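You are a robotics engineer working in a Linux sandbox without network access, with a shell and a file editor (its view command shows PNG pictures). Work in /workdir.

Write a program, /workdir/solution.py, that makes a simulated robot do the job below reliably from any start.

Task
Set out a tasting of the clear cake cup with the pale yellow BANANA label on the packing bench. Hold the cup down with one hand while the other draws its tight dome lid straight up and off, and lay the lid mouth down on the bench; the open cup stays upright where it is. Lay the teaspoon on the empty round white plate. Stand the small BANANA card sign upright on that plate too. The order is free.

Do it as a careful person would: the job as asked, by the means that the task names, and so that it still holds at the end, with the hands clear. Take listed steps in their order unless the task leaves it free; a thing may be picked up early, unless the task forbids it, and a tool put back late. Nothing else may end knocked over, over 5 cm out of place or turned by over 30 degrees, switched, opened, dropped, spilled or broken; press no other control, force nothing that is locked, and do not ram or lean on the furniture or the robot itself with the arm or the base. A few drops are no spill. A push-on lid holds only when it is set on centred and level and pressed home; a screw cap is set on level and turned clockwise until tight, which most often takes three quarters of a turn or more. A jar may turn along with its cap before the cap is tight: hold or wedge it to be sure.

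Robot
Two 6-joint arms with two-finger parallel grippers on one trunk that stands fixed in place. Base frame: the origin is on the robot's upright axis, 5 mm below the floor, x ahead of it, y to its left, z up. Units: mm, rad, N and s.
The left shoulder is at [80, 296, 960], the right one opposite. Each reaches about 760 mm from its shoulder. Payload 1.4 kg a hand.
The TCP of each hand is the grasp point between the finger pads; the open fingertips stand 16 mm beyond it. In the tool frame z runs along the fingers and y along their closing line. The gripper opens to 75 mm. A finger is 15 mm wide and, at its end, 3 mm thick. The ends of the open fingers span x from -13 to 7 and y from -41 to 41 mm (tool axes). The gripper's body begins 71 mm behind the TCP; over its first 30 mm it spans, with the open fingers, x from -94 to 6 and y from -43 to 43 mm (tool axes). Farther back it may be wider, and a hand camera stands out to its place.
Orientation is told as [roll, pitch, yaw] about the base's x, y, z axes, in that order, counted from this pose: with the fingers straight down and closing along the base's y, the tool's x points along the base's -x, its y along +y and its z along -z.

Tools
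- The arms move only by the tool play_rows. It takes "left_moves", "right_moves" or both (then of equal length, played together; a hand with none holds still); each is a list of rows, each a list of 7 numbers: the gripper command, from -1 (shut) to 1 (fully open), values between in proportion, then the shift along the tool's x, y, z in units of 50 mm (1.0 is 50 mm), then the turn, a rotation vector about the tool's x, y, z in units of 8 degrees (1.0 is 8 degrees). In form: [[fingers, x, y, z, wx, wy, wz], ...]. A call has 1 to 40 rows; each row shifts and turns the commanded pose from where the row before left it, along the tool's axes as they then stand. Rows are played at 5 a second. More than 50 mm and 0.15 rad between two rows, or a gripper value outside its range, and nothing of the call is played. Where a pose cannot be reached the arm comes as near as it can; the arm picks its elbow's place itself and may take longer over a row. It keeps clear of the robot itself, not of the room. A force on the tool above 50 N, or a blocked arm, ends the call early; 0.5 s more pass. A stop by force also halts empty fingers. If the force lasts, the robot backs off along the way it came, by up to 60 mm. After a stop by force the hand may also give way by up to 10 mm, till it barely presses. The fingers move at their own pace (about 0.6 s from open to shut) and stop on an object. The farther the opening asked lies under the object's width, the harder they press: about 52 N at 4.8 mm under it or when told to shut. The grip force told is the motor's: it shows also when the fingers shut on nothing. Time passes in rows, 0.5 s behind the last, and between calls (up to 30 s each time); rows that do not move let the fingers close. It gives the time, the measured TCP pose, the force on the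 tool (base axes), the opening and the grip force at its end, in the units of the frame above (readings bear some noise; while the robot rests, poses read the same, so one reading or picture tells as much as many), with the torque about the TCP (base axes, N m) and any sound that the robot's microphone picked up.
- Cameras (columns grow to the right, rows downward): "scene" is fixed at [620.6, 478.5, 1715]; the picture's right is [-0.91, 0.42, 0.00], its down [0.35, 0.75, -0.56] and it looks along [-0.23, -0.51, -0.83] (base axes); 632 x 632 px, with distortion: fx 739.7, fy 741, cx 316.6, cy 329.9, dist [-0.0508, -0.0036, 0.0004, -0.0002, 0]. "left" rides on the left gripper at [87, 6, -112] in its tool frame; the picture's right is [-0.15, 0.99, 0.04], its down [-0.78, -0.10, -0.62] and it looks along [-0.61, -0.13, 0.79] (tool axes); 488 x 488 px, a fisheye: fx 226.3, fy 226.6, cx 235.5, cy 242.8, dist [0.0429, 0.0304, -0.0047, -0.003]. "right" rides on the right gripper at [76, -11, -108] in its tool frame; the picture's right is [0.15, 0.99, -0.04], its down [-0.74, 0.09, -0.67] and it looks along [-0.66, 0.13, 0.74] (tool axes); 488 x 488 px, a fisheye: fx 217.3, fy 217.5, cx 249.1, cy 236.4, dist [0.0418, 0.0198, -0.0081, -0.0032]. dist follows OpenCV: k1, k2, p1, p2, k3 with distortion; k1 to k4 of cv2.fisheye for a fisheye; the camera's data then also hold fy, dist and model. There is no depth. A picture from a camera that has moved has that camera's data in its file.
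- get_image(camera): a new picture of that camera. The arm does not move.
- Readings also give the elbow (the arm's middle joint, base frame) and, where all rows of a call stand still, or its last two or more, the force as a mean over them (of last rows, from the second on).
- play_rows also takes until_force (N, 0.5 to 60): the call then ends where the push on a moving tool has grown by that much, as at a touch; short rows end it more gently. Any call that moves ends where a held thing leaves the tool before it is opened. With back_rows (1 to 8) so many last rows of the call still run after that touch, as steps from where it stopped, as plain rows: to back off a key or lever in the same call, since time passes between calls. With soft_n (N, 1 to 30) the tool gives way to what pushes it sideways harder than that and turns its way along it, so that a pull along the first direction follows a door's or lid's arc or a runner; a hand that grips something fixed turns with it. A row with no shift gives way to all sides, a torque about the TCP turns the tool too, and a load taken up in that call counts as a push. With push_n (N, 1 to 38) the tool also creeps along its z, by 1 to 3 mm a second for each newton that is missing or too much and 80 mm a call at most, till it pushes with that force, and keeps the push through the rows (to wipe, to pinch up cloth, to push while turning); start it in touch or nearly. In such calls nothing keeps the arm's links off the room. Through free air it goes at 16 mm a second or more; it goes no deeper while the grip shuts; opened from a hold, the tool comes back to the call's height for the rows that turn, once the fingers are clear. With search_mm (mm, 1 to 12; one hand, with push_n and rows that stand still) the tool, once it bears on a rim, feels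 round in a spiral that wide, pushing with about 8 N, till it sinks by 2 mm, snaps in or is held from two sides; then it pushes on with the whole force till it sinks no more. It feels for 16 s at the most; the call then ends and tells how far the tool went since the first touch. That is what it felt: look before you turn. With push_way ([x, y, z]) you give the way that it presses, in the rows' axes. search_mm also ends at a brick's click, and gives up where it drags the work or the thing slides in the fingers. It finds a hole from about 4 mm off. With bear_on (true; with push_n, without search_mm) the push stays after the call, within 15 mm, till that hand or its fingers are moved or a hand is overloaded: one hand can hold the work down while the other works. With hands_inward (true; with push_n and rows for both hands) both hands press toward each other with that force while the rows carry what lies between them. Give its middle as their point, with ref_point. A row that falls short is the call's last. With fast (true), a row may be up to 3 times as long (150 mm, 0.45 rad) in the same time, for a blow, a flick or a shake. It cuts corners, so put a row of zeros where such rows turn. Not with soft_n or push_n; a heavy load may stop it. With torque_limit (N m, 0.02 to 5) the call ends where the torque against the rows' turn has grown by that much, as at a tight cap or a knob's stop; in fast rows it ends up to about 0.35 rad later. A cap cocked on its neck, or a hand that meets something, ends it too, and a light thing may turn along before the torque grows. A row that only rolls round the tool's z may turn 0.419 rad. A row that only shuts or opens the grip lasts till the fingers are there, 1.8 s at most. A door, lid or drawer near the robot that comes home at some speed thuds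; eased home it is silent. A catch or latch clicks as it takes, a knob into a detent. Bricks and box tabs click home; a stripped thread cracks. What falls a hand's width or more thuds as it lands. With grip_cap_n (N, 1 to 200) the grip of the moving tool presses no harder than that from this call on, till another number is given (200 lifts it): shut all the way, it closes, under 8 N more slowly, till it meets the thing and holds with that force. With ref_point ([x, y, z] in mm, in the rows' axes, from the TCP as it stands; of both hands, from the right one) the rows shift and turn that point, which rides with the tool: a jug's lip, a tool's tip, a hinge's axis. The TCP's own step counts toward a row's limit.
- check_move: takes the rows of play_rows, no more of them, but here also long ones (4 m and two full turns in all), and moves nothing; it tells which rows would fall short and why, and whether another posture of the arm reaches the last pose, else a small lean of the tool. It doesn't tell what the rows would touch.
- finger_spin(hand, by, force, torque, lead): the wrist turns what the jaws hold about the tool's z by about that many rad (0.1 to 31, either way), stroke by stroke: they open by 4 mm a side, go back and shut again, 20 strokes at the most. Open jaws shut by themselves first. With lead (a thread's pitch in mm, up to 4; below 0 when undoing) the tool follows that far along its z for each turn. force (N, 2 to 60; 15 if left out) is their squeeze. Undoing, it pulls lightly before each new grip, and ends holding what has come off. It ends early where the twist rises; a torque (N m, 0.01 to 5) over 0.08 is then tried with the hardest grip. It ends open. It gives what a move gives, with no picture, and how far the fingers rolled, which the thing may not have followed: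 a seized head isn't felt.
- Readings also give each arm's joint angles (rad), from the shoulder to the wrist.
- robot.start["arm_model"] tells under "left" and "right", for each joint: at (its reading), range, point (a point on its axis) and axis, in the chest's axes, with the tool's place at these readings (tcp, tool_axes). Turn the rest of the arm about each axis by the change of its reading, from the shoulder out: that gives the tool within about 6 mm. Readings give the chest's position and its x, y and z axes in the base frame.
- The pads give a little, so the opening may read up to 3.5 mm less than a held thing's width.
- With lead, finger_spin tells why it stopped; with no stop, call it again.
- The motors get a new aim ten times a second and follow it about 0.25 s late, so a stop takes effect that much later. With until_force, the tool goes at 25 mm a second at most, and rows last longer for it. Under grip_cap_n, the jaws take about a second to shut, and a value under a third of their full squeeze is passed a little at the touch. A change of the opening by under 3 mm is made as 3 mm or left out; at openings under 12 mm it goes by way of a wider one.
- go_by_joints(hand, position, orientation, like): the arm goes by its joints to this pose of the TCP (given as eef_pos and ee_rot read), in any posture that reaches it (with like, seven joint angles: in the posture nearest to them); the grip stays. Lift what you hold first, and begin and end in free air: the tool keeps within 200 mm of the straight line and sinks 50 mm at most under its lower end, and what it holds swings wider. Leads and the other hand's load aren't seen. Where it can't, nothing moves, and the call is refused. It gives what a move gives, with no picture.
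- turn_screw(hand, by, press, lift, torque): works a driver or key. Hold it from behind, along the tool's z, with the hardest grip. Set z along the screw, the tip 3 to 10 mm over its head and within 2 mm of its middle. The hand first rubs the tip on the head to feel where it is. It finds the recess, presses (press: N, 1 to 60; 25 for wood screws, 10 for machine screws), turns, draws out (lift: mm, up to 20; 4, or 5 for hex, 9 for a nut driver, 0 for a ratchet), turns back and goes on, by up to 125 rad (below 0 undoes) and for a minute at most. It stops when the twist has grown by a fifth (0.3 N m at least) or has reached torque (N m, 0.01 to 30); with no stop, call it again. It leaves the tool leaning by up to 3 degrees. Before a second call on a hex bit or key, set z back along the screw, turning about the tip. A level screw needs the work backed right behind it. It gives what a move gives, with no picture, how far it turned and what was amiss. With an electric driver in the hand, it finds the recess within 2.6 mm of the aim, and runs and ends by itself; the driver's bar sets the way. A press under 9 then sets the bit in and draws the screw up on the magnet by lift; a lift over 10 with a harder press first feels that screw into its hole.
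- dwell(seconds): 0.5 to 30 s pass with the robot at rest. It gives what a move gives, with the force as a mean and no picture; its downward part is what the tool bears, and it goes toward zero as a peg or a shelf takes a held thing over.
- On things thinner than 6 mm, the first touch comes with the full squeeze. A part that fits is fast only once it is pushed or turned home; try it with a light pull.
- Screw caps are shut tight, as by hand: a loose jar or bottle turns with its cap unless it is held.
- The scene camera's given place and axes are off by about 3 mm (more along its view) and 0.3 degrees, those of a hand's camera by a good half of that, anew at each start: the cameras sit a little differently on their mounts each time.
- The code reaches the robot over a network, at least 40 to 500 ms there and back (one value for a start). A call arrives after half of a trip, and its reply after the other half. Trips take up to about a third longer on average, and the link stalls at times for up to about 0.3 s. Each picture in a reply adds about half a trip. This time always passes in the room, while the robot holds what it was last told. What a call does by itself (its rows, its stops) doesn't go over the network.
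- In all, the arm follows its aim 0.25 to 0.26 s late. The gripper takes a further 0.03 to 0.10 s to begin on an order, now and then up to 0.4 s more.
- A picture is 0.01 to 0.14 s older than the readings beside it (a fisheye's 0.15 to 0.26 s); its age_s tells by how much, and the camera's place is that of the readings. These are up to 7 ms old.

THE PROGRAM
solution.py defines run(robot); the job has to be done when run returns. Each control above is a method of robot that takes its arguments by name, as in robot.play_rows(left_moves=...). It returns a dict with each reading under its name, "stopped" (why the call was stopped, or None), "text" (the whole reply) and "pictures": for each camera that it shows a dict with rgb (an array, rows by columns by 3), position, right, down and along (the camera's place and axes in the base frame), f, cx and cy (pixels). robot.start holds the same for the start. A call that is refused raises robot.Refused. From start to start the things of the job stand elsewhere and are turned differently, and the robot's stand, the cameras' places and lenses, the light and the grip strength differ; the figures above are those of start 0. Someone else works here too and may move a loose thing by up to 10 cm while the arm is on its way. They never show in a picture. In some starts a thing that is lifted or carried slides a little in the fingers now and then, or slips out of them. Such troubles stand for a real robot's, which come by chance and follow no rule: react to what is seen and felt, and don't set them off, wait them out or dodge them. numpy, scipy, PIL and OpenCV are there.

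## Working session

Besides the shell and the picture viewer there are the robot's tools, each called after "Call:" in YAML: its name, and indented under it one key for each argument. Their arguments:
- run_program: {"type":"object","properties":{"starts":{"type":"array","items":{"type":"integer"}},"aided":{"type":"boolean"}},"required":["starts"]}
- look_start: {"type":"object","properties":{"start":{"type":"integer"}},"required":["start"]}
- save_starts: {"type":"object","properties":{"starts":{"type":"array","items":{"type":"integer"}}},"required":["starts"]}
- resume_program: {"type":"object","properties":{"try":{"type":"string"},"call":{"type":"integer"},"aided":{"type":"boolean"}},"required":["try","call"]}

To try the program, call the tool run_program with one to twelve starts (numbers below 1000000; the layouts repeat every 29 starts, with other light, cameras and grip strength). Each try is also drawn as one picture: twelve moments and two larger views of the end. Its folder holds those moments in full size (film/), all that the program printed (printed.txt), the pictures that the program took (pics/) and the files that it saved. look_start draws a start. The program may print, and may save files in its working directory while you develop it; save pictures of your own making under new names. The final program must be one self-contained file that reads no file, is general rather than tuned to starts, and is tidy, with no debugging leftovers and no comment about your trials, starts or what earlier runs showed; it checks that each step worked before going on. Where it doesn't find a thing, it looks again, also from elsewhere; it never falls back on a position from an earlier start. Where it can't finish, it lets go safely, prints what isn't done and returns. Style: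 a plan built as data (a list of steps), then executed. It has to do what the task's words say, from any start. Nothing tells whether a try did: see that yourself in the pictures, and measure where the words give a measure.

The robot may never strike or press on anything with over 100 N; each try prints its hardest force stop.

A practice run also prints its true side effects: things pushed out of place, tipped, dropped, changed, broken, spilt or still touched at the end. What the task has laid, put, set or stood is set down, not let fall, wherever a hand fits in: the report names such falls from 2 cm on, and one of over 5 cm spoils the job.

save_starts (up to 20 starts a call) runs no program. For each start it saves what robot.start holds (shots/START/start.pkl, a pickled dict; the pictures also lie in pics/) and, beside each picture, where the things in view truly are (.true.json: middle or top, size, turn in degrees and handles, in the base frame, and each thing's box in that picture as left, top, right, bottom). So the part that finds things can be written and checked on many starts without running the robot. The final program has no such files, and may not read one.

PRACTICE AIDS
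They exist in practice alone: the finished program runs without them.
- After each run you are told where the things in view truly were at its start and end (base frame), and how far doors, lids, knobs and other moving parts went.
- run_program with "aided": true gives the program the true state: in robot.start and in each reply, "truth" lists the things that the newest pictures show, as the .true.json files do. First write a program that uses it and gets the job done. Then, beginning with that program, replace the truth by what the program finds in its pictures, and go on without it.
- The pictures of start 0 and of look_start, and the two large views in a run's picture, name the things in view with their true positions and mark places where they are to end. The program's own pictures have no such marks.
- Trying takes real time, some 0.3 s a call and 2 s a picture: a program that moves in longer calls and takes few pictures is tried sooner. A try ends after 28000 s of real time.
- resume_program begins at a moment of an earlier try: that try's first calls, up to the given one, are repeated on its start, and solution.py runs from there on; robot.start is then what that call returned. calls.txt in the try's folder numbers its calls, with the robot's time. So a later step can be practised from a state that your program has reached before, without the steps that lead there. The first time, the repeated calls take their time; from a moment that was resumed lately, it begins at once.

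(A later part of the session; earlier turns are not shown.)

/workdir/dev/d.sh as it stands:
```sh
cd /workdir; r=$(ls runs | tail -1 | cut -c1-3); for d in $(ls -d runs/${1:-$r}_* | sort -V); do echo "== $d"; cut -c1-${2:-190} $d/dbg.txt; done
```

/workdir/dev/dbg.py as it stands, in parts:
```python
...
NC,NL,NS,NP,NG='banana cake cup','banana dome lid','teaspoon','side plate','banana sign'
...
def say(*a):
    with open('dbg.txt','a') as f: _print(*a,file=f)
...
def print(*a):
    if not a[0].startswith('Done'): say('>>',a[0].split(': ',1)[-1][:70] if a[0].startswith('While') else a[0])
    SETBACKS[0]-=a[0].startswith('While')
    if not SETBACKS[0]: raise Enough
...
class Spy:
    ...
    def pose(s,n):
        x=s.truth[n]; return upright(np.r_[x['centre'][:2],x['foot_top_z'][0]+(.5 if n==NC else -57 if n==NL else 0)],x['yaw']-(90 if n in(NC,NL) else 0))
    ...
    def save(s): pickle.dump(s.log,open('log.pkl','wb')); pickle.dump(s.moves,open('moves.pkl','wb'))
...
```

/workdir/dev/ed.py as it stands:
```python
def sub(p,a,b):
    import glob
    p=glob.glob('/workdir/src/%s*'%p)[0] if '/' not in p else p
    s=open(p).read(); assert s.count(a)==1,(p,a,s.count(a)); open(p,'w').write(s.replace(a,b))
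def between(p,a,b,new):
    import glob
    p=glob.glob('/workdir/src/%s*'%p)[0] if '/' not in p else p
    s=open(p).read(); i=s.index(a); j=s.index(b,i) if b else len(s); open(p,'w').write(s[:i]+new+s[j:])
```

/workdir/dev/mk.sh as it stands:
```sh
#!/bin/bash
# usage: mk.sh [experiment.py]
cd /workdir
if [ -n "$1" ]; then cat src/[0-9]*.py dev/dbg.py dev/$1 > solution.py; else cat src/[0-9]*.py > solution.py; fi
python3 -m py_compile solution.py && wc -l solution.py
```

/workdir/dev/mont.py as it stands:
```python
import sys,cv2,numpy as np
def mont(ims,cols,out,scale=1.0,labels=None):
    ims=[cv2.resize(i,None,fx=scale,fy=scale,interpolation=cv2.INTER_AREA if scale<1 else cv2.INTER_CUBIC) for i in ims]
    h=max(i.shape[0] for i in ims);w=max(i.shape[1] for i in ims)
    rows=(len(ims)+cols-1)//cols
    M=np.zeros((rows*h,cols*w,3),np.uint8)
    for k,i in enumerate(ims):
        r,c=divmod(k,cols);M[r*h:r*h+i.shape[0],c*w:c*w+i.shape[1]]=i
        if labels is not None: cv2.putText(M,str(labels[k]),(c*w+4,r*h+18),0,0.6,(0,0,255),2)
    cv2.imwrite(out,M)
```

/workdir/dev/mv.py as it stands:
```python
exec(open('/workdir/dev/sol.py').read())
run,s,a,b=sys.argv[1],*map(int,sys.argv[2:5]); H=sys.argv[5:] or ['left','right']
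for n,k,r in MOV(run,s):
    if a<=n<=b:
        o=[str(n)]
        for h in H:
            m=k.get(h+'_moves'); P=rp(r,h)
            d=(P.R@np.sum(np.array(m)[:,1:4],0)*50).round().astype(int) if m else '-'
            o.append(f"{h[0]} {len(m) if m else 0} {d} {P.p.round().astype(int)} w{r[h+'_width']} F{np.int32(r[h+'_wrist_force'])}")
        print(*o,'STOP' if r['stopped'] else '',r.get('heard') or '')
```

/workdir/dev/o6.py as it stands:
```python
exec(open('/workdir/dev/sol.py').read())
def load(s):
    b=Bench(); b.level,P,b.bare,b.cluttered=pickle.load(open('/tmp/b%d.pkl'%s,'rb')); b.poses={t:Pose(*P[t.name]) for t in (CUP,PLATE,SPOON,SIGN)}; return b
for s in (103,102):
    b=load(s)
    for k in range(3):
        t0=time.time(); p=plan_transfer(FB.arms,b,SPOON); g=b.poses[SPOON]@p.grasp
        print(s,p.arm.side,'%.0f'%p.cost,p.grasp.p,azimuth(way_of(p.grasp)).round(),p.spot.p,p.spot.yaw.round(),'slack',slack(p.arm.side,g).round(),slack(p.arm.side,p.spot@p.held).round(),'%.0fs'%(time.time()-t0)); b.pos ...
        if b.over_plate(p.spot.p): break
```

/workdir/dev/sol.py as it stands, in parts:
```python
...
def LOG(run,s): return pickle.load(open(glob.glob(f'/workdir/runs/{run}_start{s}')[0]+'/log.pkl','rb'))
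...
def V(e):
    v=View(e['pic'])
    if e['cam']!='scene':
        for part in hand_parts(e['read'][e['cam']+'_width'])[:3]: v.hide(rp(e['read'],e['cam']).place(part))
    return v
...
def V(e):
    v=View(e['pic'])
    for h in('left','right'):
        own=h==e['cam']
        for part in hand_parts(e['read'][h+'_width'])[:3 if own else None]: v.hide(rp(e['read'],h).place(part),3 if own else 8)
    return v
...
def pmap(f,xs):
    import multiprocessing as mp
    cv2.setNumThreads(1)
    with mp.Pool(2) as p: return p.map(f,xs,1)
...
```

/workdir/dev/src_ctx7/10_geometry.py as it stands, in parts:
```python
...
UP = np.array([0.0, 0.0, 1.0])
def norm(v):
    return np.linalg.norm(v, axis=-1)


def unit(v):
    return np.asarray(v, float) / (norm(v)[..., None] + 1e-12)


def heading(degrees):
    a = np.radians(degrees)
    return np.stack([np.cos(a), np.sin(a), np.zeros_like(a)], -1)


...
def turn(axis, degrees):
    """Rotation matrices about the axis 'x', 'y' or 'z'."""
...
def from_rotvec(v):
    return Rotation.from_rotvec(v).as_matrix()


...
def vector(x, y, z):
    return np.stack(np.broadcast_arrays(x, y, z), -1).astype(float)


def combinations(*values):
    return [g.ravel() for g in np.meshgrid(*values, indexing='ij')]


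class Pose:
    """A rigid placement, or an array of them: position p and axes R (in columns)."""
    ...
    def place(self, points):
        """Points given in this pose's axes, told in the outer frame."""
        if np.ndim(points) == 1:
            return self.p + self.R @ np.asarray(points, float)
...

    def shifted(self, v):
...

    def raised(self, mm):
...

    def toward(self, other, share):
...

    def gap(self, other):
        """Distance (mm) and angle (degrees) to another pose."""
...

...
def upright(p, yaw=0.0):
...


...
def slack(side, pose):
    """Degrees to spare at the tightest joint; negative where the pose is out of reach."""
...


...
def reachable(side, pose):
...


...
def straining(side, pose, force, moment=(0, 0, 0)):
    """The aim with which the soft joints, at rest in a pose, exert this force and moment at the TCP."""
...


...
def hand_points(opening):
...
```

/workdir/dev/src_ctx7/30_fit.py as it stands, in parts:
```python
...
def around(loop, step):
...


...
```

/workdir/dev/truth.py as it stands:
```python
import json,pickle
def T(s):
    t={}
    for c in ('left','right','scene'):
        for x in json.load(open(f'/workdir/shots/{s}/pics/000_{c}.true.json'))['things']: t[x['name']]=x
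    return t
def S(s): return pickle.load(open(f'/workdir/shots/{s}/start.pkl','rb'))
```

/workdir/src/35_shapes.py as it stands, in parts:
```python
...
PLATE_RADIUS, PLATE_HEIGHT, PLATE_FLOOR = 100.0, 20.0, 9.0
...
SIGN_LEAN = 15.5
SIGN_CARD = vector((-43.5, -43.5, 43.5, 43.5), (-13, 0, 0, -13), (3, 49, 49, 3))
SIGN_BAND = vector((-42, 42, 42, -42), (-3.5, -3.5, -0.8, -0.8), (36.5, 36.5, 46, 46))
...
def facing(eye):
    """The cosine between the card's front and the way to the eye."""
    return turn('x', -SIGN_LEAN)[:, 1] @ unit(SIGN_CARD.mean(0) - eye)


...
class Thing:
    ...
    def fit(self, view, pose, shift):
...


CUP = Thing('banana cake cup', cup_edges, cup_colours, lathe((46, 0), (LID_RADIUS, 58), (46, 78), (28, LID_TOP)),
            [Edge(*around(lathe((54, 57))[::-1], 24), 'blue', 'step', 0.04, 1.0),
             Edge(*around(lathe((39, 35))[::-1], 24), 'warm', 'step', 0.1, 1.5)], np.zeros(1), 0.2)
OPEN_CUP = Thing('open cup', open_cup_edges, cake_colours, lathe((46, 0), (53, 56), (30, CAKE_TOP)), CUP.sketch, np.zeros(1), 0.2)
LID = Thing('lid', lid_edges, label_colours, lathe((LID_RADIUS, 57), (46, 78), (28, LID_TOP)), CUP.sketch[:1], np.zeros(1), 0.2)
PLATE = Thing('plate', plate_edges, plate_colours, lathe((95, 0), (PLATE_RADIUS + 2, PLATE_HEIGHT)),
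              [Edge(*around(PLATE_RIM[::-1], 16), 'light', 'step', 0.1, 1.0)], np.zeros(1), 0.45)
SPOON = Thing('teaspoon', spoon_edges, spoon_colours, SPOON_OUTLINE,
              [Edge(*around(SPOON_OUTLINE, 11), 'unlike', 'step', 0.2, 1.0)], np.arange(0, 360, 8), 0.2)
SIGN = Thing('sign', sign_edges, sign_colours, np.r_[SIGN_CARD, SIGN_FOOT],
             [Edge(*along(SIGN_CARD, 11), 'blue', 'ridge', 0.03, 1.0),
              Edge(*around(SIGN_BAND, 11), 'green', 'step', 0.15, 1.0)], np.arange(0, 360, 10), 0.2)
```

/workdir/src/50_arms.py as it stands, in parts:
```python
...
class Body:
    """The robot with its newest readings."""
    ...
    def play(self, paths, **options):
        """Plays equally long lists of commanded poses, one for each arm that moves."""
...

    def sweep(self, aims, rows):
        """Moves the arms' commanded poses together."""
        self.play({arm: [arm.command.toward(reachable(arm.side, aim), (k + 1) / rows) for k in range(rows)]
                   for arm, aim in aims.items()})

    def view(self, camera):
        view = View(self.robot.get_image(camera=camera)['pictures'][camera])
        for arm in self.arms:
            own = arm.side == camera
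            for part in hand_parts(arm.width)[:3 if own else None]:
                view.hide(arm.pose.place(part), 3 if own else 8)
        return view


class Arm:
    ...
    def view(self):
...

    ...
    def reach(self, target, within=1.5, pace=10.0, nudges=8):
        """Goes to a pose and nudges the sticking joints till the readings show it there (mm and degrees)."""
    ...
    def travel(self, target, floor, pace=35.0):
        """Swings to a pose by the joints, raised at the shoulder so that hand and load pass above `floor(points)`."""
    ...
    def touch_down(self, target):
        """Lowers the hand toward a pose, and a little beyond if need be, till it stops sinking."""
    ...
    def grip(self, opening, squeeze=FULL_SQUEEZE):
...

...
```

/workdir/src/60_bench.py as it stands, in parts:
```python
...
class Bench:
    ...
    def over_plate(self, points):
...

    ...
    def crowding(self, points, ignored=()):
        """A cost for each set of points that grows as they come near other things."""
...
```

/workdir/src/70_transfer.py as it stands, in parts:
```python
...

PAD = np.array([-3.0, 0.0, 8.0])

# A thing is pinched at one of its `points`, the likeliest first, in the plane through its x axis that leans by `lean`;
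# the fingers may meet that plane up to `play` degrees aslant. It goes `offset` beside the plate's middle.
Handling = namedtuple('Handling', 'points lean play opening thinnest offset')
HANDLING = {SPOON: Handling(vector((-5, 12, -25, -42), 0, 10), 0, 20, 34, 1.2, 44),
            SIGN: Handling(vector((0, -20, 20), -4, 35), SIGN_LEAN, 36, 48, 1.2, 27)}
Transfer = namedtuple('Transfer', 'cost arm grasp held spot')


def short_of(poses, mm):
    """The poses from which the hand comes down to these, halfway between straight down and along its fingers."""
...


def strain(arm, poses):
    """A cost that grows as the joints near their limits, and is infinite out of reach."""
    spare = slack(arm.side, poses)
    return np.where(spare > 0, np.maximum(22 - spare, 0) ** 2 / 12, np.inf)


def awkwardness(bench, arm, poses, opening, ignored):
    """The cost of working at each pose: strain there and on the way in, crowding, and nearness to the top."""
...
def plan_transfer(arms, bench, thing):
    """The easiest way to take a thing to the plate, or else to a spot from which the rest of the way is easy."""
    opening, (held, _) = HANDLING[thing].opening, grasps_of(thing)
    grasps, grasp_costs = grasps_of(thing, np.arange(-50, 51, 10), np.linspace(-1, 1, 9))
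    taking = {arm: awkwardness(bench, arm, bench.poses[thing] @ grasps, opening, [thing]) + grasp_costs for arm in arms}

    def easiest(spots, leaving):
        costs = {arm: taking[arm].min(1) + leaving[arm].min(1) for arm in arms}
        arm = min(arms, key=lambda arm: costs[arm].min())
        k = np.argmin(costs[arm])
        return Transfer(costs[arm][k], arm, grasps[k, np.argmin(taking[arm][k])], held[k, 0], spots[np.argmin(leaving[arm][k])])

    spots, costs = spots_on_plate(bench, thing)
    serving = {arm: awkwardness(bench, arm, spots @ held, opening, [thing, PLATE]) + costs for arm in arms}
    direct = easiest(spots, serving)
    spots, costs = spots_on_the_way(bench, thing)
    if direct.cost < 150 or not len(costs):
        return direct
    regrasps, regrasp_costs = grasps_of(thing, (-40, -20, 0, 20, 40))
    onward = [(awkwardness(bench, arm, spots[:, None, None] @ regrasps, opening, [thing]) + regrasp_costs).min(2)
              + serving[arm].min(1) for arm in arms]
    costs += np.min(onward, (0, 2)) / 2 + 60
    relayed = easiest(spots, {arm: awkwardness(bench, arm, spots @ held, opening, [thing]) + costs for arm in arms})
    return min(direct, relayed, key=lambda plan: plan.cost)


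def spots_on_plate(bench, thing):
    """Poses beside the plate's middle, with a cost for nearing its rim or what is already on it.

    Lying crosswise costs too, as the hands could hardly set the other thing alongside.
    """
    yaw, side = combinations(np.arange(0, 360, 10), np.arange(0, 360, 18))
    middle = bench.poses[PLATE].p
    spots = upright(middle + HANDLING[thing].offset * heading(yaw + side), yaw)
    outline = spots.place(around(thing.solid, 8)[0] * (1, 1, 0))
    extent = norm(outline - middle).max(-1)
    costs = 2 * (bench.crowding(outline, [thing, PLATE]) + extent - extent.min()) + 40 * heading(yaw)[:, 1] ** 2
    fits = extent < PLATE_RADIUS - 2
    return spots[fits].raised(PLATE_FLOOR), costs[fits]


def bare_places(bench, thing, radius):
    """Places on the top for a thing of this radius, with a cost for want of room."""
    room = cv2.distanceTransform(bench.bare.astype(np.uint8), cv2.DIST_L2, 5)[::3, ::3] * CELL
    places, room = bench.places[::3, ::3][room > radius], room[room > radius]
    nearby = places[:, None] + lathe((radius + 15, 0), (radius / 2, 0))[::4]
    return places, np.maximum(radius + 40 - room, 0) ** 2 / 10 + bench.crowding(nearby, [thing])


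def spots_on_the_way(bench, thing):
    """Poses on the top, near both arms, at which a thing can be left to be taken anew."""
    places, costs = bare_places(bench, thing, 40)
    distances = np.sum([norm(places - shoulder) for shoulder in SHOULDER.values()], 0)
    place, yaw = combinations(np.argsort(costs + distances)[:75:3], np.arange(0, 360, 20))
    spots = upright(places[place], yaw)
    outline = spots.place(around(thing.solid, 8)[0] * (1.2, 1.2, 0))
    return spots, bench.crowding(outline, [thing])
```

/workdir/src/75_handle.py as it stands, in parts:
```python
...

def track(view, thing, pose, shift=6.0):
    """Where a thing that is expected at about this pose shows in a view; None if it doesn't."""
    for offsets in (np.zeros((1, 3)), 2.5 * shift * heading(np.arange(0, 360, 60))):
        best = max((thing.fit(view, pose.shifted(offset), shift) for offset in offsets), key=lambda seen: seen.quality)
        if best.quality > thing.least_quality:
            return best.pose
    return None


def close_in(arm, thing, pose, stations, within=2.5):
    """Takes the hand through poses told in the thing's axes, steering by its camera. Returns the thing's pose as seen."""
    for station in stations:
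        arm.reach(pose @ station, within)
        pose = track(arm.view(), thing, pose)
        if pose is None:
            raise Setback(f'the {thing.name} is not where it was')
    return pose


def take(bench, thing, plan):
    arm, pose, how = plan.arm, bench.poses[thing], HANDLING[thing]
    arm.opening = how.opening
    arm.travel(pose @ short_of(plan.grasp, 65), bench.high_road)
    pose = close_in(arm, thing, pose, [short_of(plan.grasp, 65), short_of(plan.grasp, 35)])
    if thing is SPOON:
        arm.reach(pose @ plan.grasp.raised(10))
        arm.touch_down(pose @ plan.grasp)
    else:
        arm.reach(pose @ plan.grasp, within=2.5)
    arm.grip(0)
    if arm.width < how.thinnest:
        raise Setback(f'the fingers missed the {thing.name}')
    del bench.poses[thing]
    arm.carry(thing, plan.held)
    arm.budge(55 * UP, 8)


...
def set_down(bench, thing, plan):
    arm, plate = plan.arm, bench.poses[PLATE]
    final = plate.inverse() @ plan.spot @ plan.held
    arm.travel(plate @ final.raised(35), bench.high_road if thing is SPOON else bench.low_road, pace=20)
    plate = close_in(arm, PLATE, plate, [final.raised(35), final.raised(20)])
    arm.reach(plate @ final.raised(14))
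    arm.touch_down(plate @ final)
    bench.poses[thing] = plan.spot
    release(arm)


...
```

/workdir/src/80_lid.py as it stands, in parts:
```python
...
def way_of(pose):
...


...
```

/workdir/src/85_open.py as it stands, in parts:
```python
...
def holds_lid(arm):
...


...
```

View /workdir/dev/z.png

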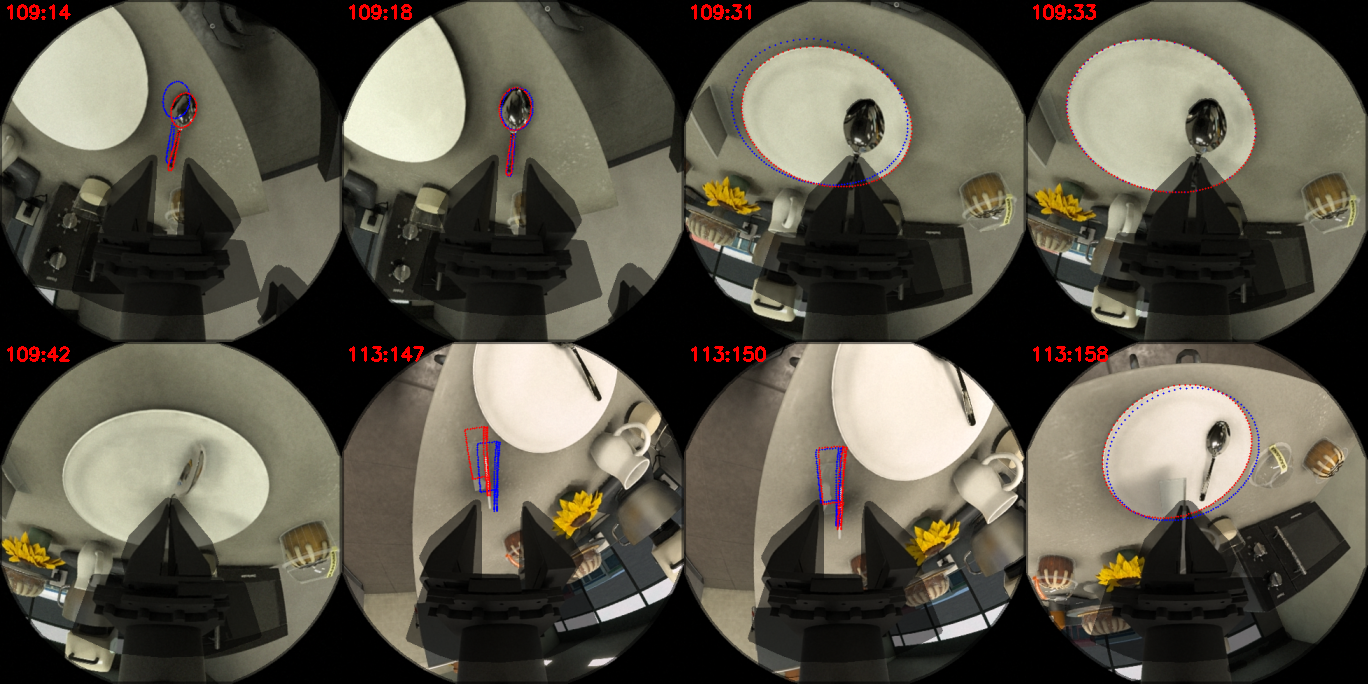

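```bash
cd /workdir && cat > dev/o7.py <<'E'
import os; os.environ['OMP_NUM_THREADS']=os.environ['OPENBLAS_NUM_THREADS']='1'
exec(open('/workdir/dev/sol.py').read())
TH={t.name:t for t in (CUP,OPEN_CUP,LID,PLATE,SPOON,SIGN)}
def swayed(view,pose,degrees,count):
    sight=pose.p-view.camera.p; across=unit(np.cross(sight,UP)); axes=np.array([across,np.cross(unit(sight),across)])
    R=from_rotvec(np.radians(degrees)*heading(np.arange(count)*360/count)[:,:2]@axes)
    return [Pose(view.camera.p+r@sight,pose.R) for r in R]
def one(a):
    out=[]
    for e in LOG(*a):
        for name,exp,got in e.get('tracks',[]):
            if name in('plate','sign') or e['n']>260: continue
            v=V(e); th=TH[name]; P=Pose(*exp); r=[]
            for deg,n in ((0,1),(5,6),(10,10)):
                b=max((th.fit(v,p,6) for p in swayed(v,P,deg,n)),key=lambda s:s.quality); r.append((b.quality,th.colours(v,b.pose),norm(b.pose.p-P.p)))
                if b.quality>0.4: break
            out.append((a[1],e['n'],name,r))
    return out
R=sum(pmap(one,[('045',s) for s in range(100,106)]+[('046',s) for s in range(106,118)]),[]); pickle.dump(R,open('/tmp/tracks.pkl','wb'))
E
time python3 dev/o7.py; python3 - <<'E'
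import pickle,numpy as np
R=pickle.load(open('/tmp/tracks.pkl','rb'))
for name in ('banana cake cup','teaspoon'):
    X=[x for x in R if x[2]==name]; print(name,len(X),'q0',np.percentile([x[3][0][0] for x in X],[5,10,25,50,90]).round(2),'best',np.percentile([max(x[3])[0] for x in X],[0,5,10,25,50,90]).round(2),'col',np.percentile([max(x[3])[1] for x in X],[0,5,10,25,50]).round(2))
    for s,n,_,r in X:
        b=max(r)
        if b[0]<0.27 or (abs(b[2]-r[0][2])>5 and b[0]>r[0][0]+0.03): print('  ',s,n,' '.join('%.2f/%.1f/%d'%x for x in r))
E
```

```text
banana cake cup 129 q0 [0.14 0.18 0.31 0.37 0.44] best [0.26 0.3  0.31 0.35 0.4  0.44] col [0.51 0.83 0.93 1.   1.  ]
   100 93 0.27/1.0/6 0.27/1.0/6 0.27/1.0/6
   105 101 0.26/1.0/4 0.26/1.0/4 0.21/1.0/16
   111 89 0.15/1.0/22 0.39/1.0/29 0.37/1.0/29
   111 104 0.14/1.0/21 0.41/1.0/29
   111 118 0.12/1.0/17 0.41/1.0/28
   111 132 0.15/1.0/23 0.40/1.0/28 0.40/1.0/28
   111 135 0.12/0.6/13 0.32/0.6/33 0.34/0.6/34
   111 152 0.17/1.0/21 0.39/1.0/28 0.38/1.0/28
   115 53 0.13/0.7/18 0.42/1.0/35
   115 58 0.11/0.2/23 0.48/1.0/36
   117 93 0.12/0.9/23 0.42/1.0/30
   117 109 0.18/1.0/22 0.41/1.0/30
   117 125 0.16/1.0/20 0.43/1.0/29
   117 141 0.15/1.0/18 0.41/1.0/28
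   117 156 0.17/1.0/21 0.43/1.0/29
   117 160 0.09/0.4/6 0.36/1.0/35 0.23/1.0/35
teaspoon 56 q0 [0.05 0.17 0.28 0.35 0.45] best [0.09 0.24 0.25 0.28 0.35 0.45] col [0.08 0.74 0.96 1.   1.  ]
   100 16 0.30/1.0/2 0.33/1.0/13 0.34/1.0/12
   103 188 0.24/1.0/8 0.23/1.0/2 0.17/0.9/18
   104 21 0.03/0.0/8 0.07/0.0/33 0.32/1.0/41
   105 14 0.02/0.0/12 0.11/0.0/39 0.26/0.9/46
   110 52 0.25/1.0/11 0.25/1.0/14 0.15/1.0/13
   110 55 0.26/1.0/3 0.25/1.0/2 0.14/0.0/23
   111 17 0.07/0.0/4 0.23/0.8/21 0.23/0.4/33
   111 41 0.11/1.0/18 0.28/1.0/24 0.25/1.0/25
   113 23 0.00/0.0/1 0.05/0.7/32 0.15/0.1/55
   117 23 0.23/1.0/9 0.26/1.0/10 0.09/1.0/13
   117 26 0.06/1.0/2 0.07/1.0/16 0.09/0.9/15
   117 49 0.22/1.0/5 0.24/1.0/5 0.09/1.0/17
   117 51 0.24/1.0/1 0.24/1.0/1 0.13/0.7/17
real	1m12.435s
user	2m13.365s
sys	0m0.774s
```

```bash
cd /workdir && cat > /tmp/e.py <<'E'
exec(open('/workdir/dev/ed.py').read())
between('75',"def track","def close_in",'''def track(view, thing, pose):
    """Where a thing that is expected at about this pose shows in a view; None if it doesn't."""
    best, sight = thing.fit(view, pose, 6), pose.p - view.camera.p
    if best.quality < thing.least_quality + 0.1:
        across = unit(np.cross(sight, UP))
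        offsets = 0.09 * heading(np.arange(0, 360, 60))[:, :2] @ np.array([across * norm(sight), np.cross(sight, across)])
        best = max(best, *(thing.fit(view, pose.shifted(offset), 6) for offset in offsets), key=lambda seen: seen.quality)
    return best.pose if best.quality > thing.least_quality and thing.colours(view, best.pose) > 0.3 else None


''')
sub('75','''    arm.travel(pose @ short_of(plan.grasp, 65), bench.high_road)
    pose = close_in(arm, thing, pose, [short_of(plan.grasp, 65), short_of(plan.grasp, 35)])
    if thing is SPOON:
        arm.reach(pose @ plan.grasp.raised(10))
        arm.touch_down(pose @ plan.grasp)
    else:
        arm.reach(pose @ plan.grasp, within=2.5)
''','''    arm.travel(pose @ vantage(thing, plan.grasp), bench.high_road)
    pose = close_in(arm, thing, pose, [vantage(thing, plan.grasp)])
    if thing is SPOON:
        pose = close_in(arm, thing, pose, [short_of(plan.grasp, 35)])
        arm.reach(pose @ plan.grasp.raised(10))
        arm.touch_down(pose @ plan.grasp)
    else:
        arm.reach(pose @ short_of(plan.grasp, 45), within=4)
        arm.reach(pose @ plan.grasp, within=2.5)
''')
sub('75','''    plate = close_in(arm, PLATE, plate, [final.raised(35), final.raised(20)])
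    arm.reach(plate @ final.raised(14))
''','''    if bench.over_plate(plan.spot.p):
        plate = close_in(arm, PLATE, plate, [final.raised(35), final.raised(20)])
    arm.grip(0, HANDLING[thing].gentle)
    arm.reach(plate @ final.raised(14))
''')
between('70',"# A thing is pinched","Transfer =",'''# A thing is pinched at one of its `points`, the likeliest first, in the plane through its x axis that leans by `lean`;
# the fingers may meet that plane up to `play` degrees aslant. It is set down with a `gentle` squeeze, at one of the
# `offsets` from the plate's middle.
Handling = namedtuple('Handling', 'points lean play opening gentle offsets')
HANDLING = {SPOON: Handling(vector((-5, 12, -25, -42), 0, 10), 0, 20, 34, 6, (44,)),
            SIGN: Handling(vector((0, -20, 20), -4, 35), SIGN_LEAN, 36, 48, 20, (12, 18, 24, 30))}
''')
sub('75',"arm.width < how.thinnest","arm.width < THINNEST")
sub('70',"PAD = np.array([-3.0, 0.0, 8.0])\n","PAD = np.array([-3.0, 0.0, 8.0])\nHAND_CAMERA = np.array([82.0, 0.0, -110.0])\nTHINNEST = 1.2\n")
sub('70',"def strain(",'''def vantage(thing, grasps):
    """From where the hand looks before it grasps. The sign shows poorly edge-on, so it is viewed from its front."""
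    stations = short_of(grasps, 65)
    lacking = np.maximum(85 - (stations.place(HAND_CAMERA) - SIGN_CARD.mean(0)) @ SIGN_FRONT, 0) * (thing is SIGN)
    return stations.shifted(lacking[..., None] * SIGN_FRONT)


def strain(''')
sub('35',"SIGN_CARD = ","SIGN_FRONT = -turn('x', -SIGN_LEAN)[:, 1]\nSIGN_CARD = ")
sub('35',"turn('x', -SIGN_LEAN)[:, 1] @ unit(SIGN_CARD.mean(0) - eye)","SIGN_FRONT @ unit(eye - SIGN_CARD.mean(0))")
sub('70','''    taking = {arm: awkwardness(bench, arm, bench.poses[thing] @ grasps, opening, [thing]) + grasp_costs for arm in arms}
''','''    lookouts = bench.poses[thing] @ vantage(thing, grasps)
    grasp_costs += bench.crowding(lookouts.place(hand_points(opening)[::2]), [thing]) / 2
    taking = {arm: awkwardness(bench, arm, bench.poses[thing] @ grasps, opening, [thing]) + grasp_costs
              + np.maximum(-slack(arm.side, lookouts), 0) for arm in arms}
''')
sub('70',"opening, [thing, PLATE]) + costs for arm in arms}","opening, [thing, PLATE]) + costs - costs.min() for arm in arms}")
sub('70',"costs += np.min(onward, (0, 2)) / 2 + 60","costs += np.min(onward, (0, 2)) + 30")
between('70',"    yaw, side = combinations(np.arange(0, 360, 10)","def bare_places",'''    yaw, side, offset = combinations(np.arange(0, 360, 10), (72, 90, 108, 252, 270, 288), HANDLING[thing].offsets)
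    middle = bench.poses[PLATE].p
    spots = upright(middle + offset[:, None] * heading(yaw + side), yaw)
    extent = norm(spots.place(ground_plan(thing)) - middle).max(-1)
    costs = (extent - extent.min()) ** 2 / 3 + 40 * heading(yaw)[:, 1] ** 2
    for other in bench.poses.keys() & HANDLING.keys() - {thing}:
        gaps = spots.place(ground_plan(thing))[:, :, None] - bench.poses[other].place(ground_plan(other))
        costs += np.maximum(24 - norm(gaps[..., :2]).min((1, 2)), 0) ** 2 / 3
    return spots.raised(PLATE_FLOOR), costs


''')
sub('70',"def spots_on_plate",'''def ground_plan(thing):
    return around(thing.solid, 6)[0] * (1, 1, 0)


def spots_on_plate''')
sub('70','''    outline = spots.place(around(thing.solid, 8)[0] * (1.2, 1.2, 0))
    return spots, bench.crowding(outline, [thing])''','''    return spots, bench.crowding(spots.place(1.2 * ground_plan(thing)), [thing])''')
E
python3 /tmp/e.py; python3 dev/o6.py; grep "slip\|   end\|  at" runs/046_start106/dbg.txt | head -20; python3 dev/mv.py 046 106 113 158 | cut -c1-150 | sed 's/F\[[^]]*\]//g; s/  */ /g'
```

```text
103 left 157 [ 2.   0.8 14.8] -166.0 [560.   96.  902.9] -160.0 slack 57.0 34.0 3s
103 right 62 [19.3  1.7 14.2] -164.0 [ 626.5 -124.6  911.9] 180.0 slack 15.0 38.0 0s
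102 left 143 [-32.2  -2.   14.1] 22.0 [568.6 -70.7 916. ] -20.0 slack 33.0 23.0 1s
  at left [ 5.2 -0.1  2.8] 37.0
  at right [ 5.3 -0.   1.1] 19.0
   slip 3 0 [ 1 -2] 63.4
   slip 4.0 6.0 [ 5 -6] 63.8
   slip 5.0 6.5 [ 8 -7] 63.7
   slip 6.0 6.5 [ 8 -9] 63.8
   slip 7.0 7.5 [12 -9] 63.9
   slip 8.0 8.0 [ 13 -11] 64.0
   slip 9.0 8.5 [ 15 -14] 64.1
   slip 10.0 9.0 [ 17 -14] 64.2
   slip 11.0 9.5 [53 -8] 63.4
   end 12.0 9.5 P [-49  50  53] H [-12 -13  -8] 63.4 45.7 
  at left [ 6.  -0.2  2.2] 34.0
  at left [4.  0.9 1.7] 49.0
   slip 13.5 10.5 [ 7 -5] 0.0
   slip 15.0 11.0 [ 9 -5] 0.0
   slip 16.5 11.5 [31 -2] 0.0
   end 17.5 11.5 P [-62 -85  31] H [ 0  2 -2] 0.0 47.6 
  at left [5.  0.6 1.4] 30.0
  at left [ 4.4 -0.1  1.9] 68.0
113 l 1 [ 0 -1 1] [581 245 945] w74.9 r 0 - [ 598 206 1010] w54.5 
114 l 1 [ 0 -1 1] [581 245 945] w74.8 r 0 - [ 598 206 1010] w54.5 
115 l 1 [ 0 -1 1] [581 244 944] w74.8 r 0 - [ 598 206 1010] w54.5 
116 l 6 [ 0 -3 1] [581 244 943] w74.9 r 6 [-18 20 4] [ 594 210 1011] w54.5 
117 l 2 [0 0 0] [581 248 942] w64.0 r 0 - [ 596 208 1011] w54.4 
118 l 2 [0 0 0] [581 250 942] w63.4 r 2 [0 0 0] [ 598 206 1012] w54.4 STOP 
119 l 2 [0 0 0] [581 250 941] w63.4 r 0 - [ 598 205 1012] w54.4 
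120 l 2 [ -1 -16 3] [581 247 942] w63.6 r 2 [-28 22 -18] [ 595 208 1011] w54.4 
121 l 2 [ 0 0 -1] [581 247 942] w63.7 r 2 [0 1 7] [ 595 208 1012] w54.4 
122 l 2 [ 0 0 -1] [580 246 941] w63.7 r 2 [0 1 7] [ 595 207 1012] w54.4 
123 l 2 [ 0 0 -1] [580 246 941] w63.7 r 2 [0 1 7] [ 595 207 1012] w54.4 
124 l 2 [ 0 0 -1] [580 246 941] w63.7 r 2 [0 1 7] [ 595 207 1012] w54.4 
125 l 2 [ 0 0 -1] [580 246 941] w63.8 r 2 [0 1 7] [ 595 207 1013] w54.4 
126 l 2 [ 0 0 -1] [580 246 941] w63.8 r 2 [0 1 7] [ 595 207 1013] w54.4 
127 l 2 [ 0 0 -1] [580 246 941] w63.8 r 2 [0 1 7] [ 595 207 1014] w54.4 
128 l 2 [ 0 0 -1] [580 246 941] w63.8 r 2 [0 1 7] [ 595 207 1014] w54.4 
129 l 2 [ 0 0 -1] [580 246 940] w63.8 r 2 [0 1 7] [ 595 207 1015] w54.4 
130 l 2 [ 0 0 -1] [580 246 940] w63.8 r 2 [0 1 7] [ 595 207 1014] w54.4 
131 l 2 [ 0 0 -1] [580 246 940] w63.8 r 2 [0 1 7] [ 595 207 1015] w54.4 
132 l 2 [ 0 0 -1] [578 246 938] w63.8 r 2 [0 1 7] [ 594 207 1016] w54.4 
133 l 2 [0 0 0] [578 246 938] w63.7 r 0 - [ 594 207 1016] w54.3 
134 l 2 [-1 -2 1] [578 246 937] w63.7 r 2 [-7 8 1] [ 593 208 1017] w54.3 
135 l 2 [ 0 0 -1] [577 245 937] w63.7 r 2 [0 1 7] [ 593 208 1018] w54.3 
136 l 2 [0 0 0] [577 245 936] w63.7 r 0 - [ 593 208 1018] w54.3 
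137 l 2 [-1 -2 1] [574 245 935] w63.8 r 2 [-7 8 1] [ 591 210 1019] w54.3 
138 l 2 [0 0 0] [574 245 935] w63.8 r 0 - [ 591 210 1019] w54.3 
139 l 2 [-1 -2 1] [574 245 935] w63.8 r 2 [-7 8 1] [ 590 211 1019] w54.3 
140 l 2 [ 0 0 -1] [574 244 935] w63.9 r 2 [0 1 7] [ 590 211 1020] w54.3 
141 l 2 [ 0 0 -1] [574 244 935] w63.9 r 2 [0 1 7] [ 590 212 1022] w54.3 
142 l 2 [0 0 0] [574 244 935] w63.9 r 0 - [ 590 211 1023] w54.3 
143 l 2 [-1 -2 1] [573 244 934] w64.0 r 2 [-7 8 1] [ 589 213 1024] w54.2 
144 l 2 [ 0 0 -1] [573 244 933] w64.0 r 2 [0 1 7] [ 589 213 1024] w54.2 
145 l 2 [0 0 0] [573 244 933] w64.0 r 0 - [ 589 213 1024] w54.2 
146 l 2 [-1 -2 1] [572 244 933] w64.1 r 2 [-7 8 0] [ 588 214 1024] w54.2 
147 l 2 [ 0 0 -1] [570 244 930] w64.1 r 2 [0 1 7] [ 587 215 1025] w54.2 
148 l 2 [0 0 0] [570 244 930] w64.1 r 0 - [ 587 215 1025] w54.2 
149 l 2 [-1 -2 1] [569 245 930] w64.1 r 2 [-7 8 0] [ 585 217 1025] w54.2 
150 l 2 [ 0 0 -1] [569 245 930] w64.2 r 2 [0 1 7] [ 586 218 1027] w54.2 
151 l 2 [0 0 0] [569 245 930] w64.2 r 0 - [ 586 218 1028] w54.2 
152 l 2 [-1 -2 1] [568 244 929] w64.2 r 2 [-7 8 0] [ 584 219 1028] w54.2 
153 l 2 [ 0 0 -1] [568 231 936] w63.4 r 2 [0 0 7] [ 548 256 1064] w45.7 STOP 
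154 l 2 [0 0 0] [568 231 936] w63.4 r 0 - [ 549 256 1064] w45.7 
155 l 12 [ 8 18 7] [576 246 941] w63.4 r 12 [ 44 -62 -72] [ 594 207 1011] w45.6 
156 l 2 [0 0 0] [577 246 941] w75.0 r 0 - [ 594 207 1011] w45.7 
157 l 9 [-28 62 72] [ 547 310 1001] w75.0 r 0 - [ 594 207 1011] w45.7 
```

```bash
cd /workdir && cat > dev/p1.py <<'E'

def run(robot):
    spy=Spy(robot); body=Body(spy); holder,puller=body.left,body.right; puller.opening=46.5; holder.opening=75
    at_rest={a:a.command for a in body.arms}; ahead=way_of(holder.pose); aside=np.cross(UP, way_of(puller.pose))
    lever = holder.pose.place((0, 0, 16)) - puller.pose.place((5, 0, 10)); p0,h0=puller.pose.p,holder.pose.p
    def exert(rows):
        drawing, give = pull * UP - lean * ahead, 1.5 * (lean - 3) * aside
        aims = {puller: straining(puller.side, at_rest[puller], drawing, np.cross(lever, drawing)),
                holder: straining(holder.side, at_rest[holder], (lean - 2) * ahead - 0.45 * pull * UP)}
        with suppress(Slip): body.sweep({arm: aim.shifted(give) for arm, aim in aims.items()}, rows)
    def tell():
        holder.view(); say(lean,pull,np.int32(puller.pose.p-p0),np.int32(holder.pose.p-h0),holder.width,puller.width,spy.tell(NC),body.sounds)
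    lean,pull=3,0; exert(6); tell()
    for pull in range(2,20):
        lean=max(3,1.5*(pull-1)); exert(3); tell()
        if 'pop' in body.sounds or not holds_lid(puller): break
    say(spy.tell(NL)); body.view('scene'); spy.save()
E
bash dev/mk.sh p1.py
```

```text
1637 solution.py
```

Call:
resume_program:
  try: "046_start106"
  call: 115
  aided: true

```text
start 106: the program crashed; ended at 236 s after 17 calls; force stops 0; side effects: cup banana is still touched; cup banana/cap is still touched; picture: runs/047_start106/film.png
truly, at the start (base frame, mm): banana cake cup middle [605.0, 212.0, 932.0], turned -89.0 degrees; teaspoon middle [467.0, 59.0, 911.0], turned 66.0 degrees; side plate middle [562.0, -91.0, 914.0], turned 86.0 degrees; banana sign middle [478.0, -302.0, 930.0], turned -152.0 degrees; small banana cake middle [605.0, 212.0, 939.0], turned -61.0 degrees; banana dome lid middle [605.0, 212.0, 979.0], turned -89.0 degrees; right bench cupboard door middle [397.0, -420.0, 515.0], turned to 0.0 degrees (shut 0.0, open 108.0); bud pot middle [721.0, -356.0, 930.0], turned 84.0 degrees; spare silk sunflower middle [724.0, -355.0, 955.0], turned 84.0 degrees; left bench cupboard door middle [455.0, 143.0, 515.0], turned to 0.0 degrees (shut 0.0, open 108.0); cream jug middle [727.0, -205.0, 954.0], turned -174.0 degrees
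truly, at the end (base frame, mm): banana cake cup middle [589.0, 214.0, 942.0], turned -101.0 degrees; teaspoon middle [561.0, -121.0, 919.0], turned 3.0 degrees; side plate middle [562.0, -91.0, 914.0], turned 86.0 degrees; banana sign middle [478.0, -302.0, 930.0], turned -152.0 degrees; banana dome lid middle [593.0, 219.0, 988.0], turned -101.0 degrees; small banana cake middle [589.0, 216.0, 948.0], turned -72.0 degrees; glass of glaze middle [718.0, 10.0, 947.0], turned 46.0 degrees; microwave door middle [864.0, 224.0, 1045.0], turned to 0.0 degrees (shut 0.0, open 100.0); microwave timer dial middle [813.0, -2.0, 1002.0], turned to 0.0 degrees (shut 0.0, open 300.0); microwave power dial middle [813.0, -2.0, 1099.0], turned to 180.0 degrees (shut 0.0, open 180.0); microwave turntable middle [1028.0, 199.0, 953.0], turned to 0.0 degrees (shut 0.0, open 90.0)
truly, parts that move: right bench cupboard door turns from 0 (shut) to 108 (open) degrees: 0 at the start, 0 to 0 on the way, 0 at the end; left bench cupboard door turns from 0 (shut) to 108 (open) degrees: 0 at the start, 0 to 0 on the way, 0 at the end; microwave power dial turns from 0 (shut) to 180 (open) degrees: 180 at the start, 180 to 180 on the way, 180 at the end; microwave timer dial turns from 0 (shut) to 300 (open) degrees: 0 at the start, 0 to 0 on the way, 0 at the end; microwave door turns from 0 (shut) to 100 (open) degrees: 0 at the start, 0 to 0 on the way, 0 at the end; microwave turntable turns from 0 (shut) to 90 (open) degrees: 0 at the start, 0 to 0 on the way, 0 at the end
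Traceback (most recent call last):
  File "solution.py", line 703, in play
    self.readings = self.robot.play_rows(**moves, **options)
                    ~~~~~~~~~~~~~~~~~~~~^^^^^^^^^^^^^^^^^^^^
  File "solution.py", line 1573, in play_rows
    s.n+=1; d=s.take(s.r.play_rows(**k)); s.moves.append((s.n,k,s.last))
                     ~~~~~~~~~~~~~^^^^^
Refused: row 1 steps farther than a row can; nothing moved

The above exception was the direct cause of the following exception:

Traceback (most recent call last):
  File "solution.py", line 1635, in run
    lean=max(3,1.5*(pull-1)); exert(3); tell()
                              ~~~~~^^^
  File "solution.py", line 1630, in exert
    with suppress(Slip): body.sweep({arm: aim.shifted(give) for arm, aim in aims.items()}, rows)
                         ~~~~~~~~~~^^^^^^^^^^^^^^^^^^^^^^^^^^^^^^^^^^^^^^^^^^^^^^^^^^^^^^^^^^^^^
  File "solution.py", line 718, in sweep
    self.play({arm: [arm.command.toward(reachable(arm.side, aim), (k + 1) / rows) for k in range(rows)]
    ~~~~~~~~~^^^^^^^^^^^^^^^^^^^^^^^^^^^^^^^^^^^^^^^^^^^^^^^^^^^^^^^^^^^^^^^^^^^^^^^^^^^^^^^^^^^^^^^^^^
  File "solution.py", line 705, in play
    raise Setback(f'a move was refused: {refusal}') from refusal
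<run_path>.Setback: a move was refused: row 1 steps farther than a row can; nothing moved
```

```bash
cd /workdir && bash dev/d.sh
```

```text
== runs/047_start106
3 0 [-4  3  0] [ 0 -1  0] 74.9 54.4 cup [599 212 932] y-102 t0 
3 2 [-5  3  1] [-1 -1 -1] 74.9 54.4 cup [598 212 933] y-102 t0 
3 3 [-4  3  2] [-2 -1 -1] 74.9 54.4 cup [598 212 933] y-102 t1 
4.5 4 [-5  4  4] [-2 -1 -3] 75.0 54.4 cup [597 213 933] y-102 t1 
6.0 5 [-7  7  6] [-4 -1 -5] 75.0 54.4 cup [595 213 935] y-102 t3 
7.5 6 [-9 10  8] [-6 -2 -8] 75.0 54.3 cup [592 213 936] y-101 t5 
9.0 7 [-11  12  13] [-8 -2 -7] 75.0 54.3 cup [590 214 940] y-101 t6 
10.5 8 [-12  14  14] [-10  -2  -8] 75.0 54.3 cup [589 214 942] y-101 t7 
```

```bash
cd /workdir && tail -4 runs/047_start106/calls.txt | cut -c1-300; cat > /tmp/e.py <<'E'
exec(open('/workdir/dev/ed.py').read())
between('50',"    def sweep","    def view(self, camera)",'''    def sweep(self, aims, rows):
        """Moves the arms' commanded poses together, in at least so many rows."""
        aims = {arm: reachable(arm.side, aim) for arm, aim in aims.items()}
        rows = max(rows, 1 + int(np.max([np.divide(arm.command.gap(aim), (30, 6)) for arm, aim in aims.items()])))
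        self.play({arm: [arm.command.toward(aim, (k + 1) / rows) for k in range(rows)] for arm, aim in aims.items()})

''')
sub('/workdir/dev/p1.py',"pull * UP - lean * ahead,","pull * (UP-0.2*way_of(at_rest[puller])) + lean * aside,")
sub('/workdir/dev/p1.py',"(lean - 2) * ahead - 0.45 * pull * UP","-(lean - 2) * aside - pull * (0.45*UP-0.2*way_of(at_rest[puller]))")
sub('/workdir/dev/p1.py',"holder.view(); say(","say([(k,v) for k,v in body.readings.items() if 'reach' in k]) if any('reach' in k for k in body.readings) else 0; holder.view(); say(")
E
python3 /tmp/e.py; bash dev/mk.sh p1.py
```

```text
128 232.5 s play_rows
129 233.0 s get_image
130 234.7 s play_rows
131 235.2 s get_image
1638 solution.py
```

Call:
resume_program:
  try: "046_start106"
  call: 115
  aided: true

```text
start 106: the program ran to its end; ended at 242 s after 21 calls; force stops 0; side effects: none; picture: runs/048_start106/film.png
truly, at the start (base frame, mm): banana cake cup middle [605.0, 212.0, 932.0], turned -89.0 degrees; teaspoon middle [467.0, 59.0, 911.0], turned 66.0 degrees; side plate middle [562.0, -91.0, 914.0], turned 86.0 degrees; banana sign middle [478.0, -302.0, 930.0], turned -152.0 degrees; small banana cake middle [605.0, 212.0, 939.0], turned -61.0 degrees; banana dome lid middle [605.0, 212.0, 979.0], turned -89.0 degrees; right bench cupboard door middle [397.0, -420.0, 515.0], turned to 0.0 degrees (shut 0.0, open 108.0); bud pot middle [721.0, -356.0, 930.0], turned 84.0 degrees; spare silk sunflower middle [724.0, -355.0, 955.0], turned 84.0 degrees; left bench cupboard door middle [455.0, 143.0, 515.0], turned to 0.0 degrees (shut 0.0, open 108.0); cream jug middle [727.0, -205.0, 954.0], turned -174.0 degrees
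truly, at the end (base frame, mm): banana cake cup middle [619.0, 175.0, 932.0], turned -80.0 degrees; teaspoon middle [561.0, -121.0, 919.0], turned 3.0 degrees; side plate middle [562.0, -91.0, 914.0], turned 86.0 degrees; banana sign middle [478.0, -302.0, 930.0], turned -152.0 degrees; small banana cake middle [620.0, 174.0, 939.0], turned -50.0 degrees; banana dome lid middle [619.0, 175.0, 979.0], turned -80.0 degrees; glass of glaze middle [718.0, 10.0, 947.0], turned 46.0 degrees; microwave door middle [864.0, 224.0, 1045.0], turned to 0.0 degrees (shut 0.0, open 100.0); microwave timer dial middle [813.0, -2.0, 1002.0], turned to 0.0 degrees (shut 0.0, open 300.0); microwave power dial middle [813.0, -2.0, 1099.0], turned to 180.0 degrees (shut 0.0, open 180.0)
truly, parts that move: right bench cupboard door turns from 0 (shut) to 108 (open) degrees: 0 at the start, 0 to 0 on the way, 0 at the end; left bench cupboard door turns from 0 (shut) to 108 (open) degrees: 0 at the start, 0 to 0 on the way, 0 at the end; microwave door turns from 0 (shut) to 100 (open) degrees: 0 at the start, 0 to 0 on the way, 0 at the end; microwave timer dial turns from 0 (shut) to 300 (open) degrees: 0 at the start, 0 to 0 on the way, 0 at the end; microwave power dial turns from 0 (shut) to 180 (open) degrees: 180 at the start, 180 to 180 on the way, 180 at the end; microwave turntable turns from 0 (shut) to 90 (open) degrees: 0 at the start, 0 to 0 on the way, 0 at the end
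```

```bash
cd /workdir && bash dev/d.sh
```

```text
== runs/048_start106
3 0 [-4  4  0] [0 0 0] 74.9 54.5 cup [600 213 932] y-102 t0 
3 2 [-5  3  1] [-1  0 -1] 74.9 54.4 cup [598 212 933] y-102 t0 
3 3 [-5  3  2] [-1  0 -1] 75.0 54.4 cup [598 212 933] y-102 t0 
4.5 4 [-6  4  3] [-2 -1 -2] 75.0 54.4 cup [597 212 933] y-102 t1 
6.0 5 [-8  5  4] [-3  0 -3] 75.0 54.4 cup [596 213 933] y-102 t1 
7.5 6 [-10   8   6] [-4  0 -5] 75.0 54.3 cup [594 215 933] y-102 t1 
9.0 7 [-11  11   9] [-5  2 -4] 75.0 54.3 cup [594 217 936] y-102 t1 
10.5 8 [-13  13   9] [-6  2 -4] 75.0 54.3 cup [592 218 937] y-102 t1 
[('right hand out of reach, approached as far as the arm can', 'row 1 (row 1: the arm would meet the other arm; short by 3.0 mm and 0.0 rad)')]
12.0 9 [-13  14  11] [-6  2 -5] 75.0 54.3 cup [592 218 937] y-101 t2 
   ! 19 5 (right hand): the held thing left the tool; t None
13.5 10 [-81  58  89] [-2  0  0] 74.8 45.5 cup [619 175 932] y-80 t0 
lid [619 175 979] y-80 t0
```

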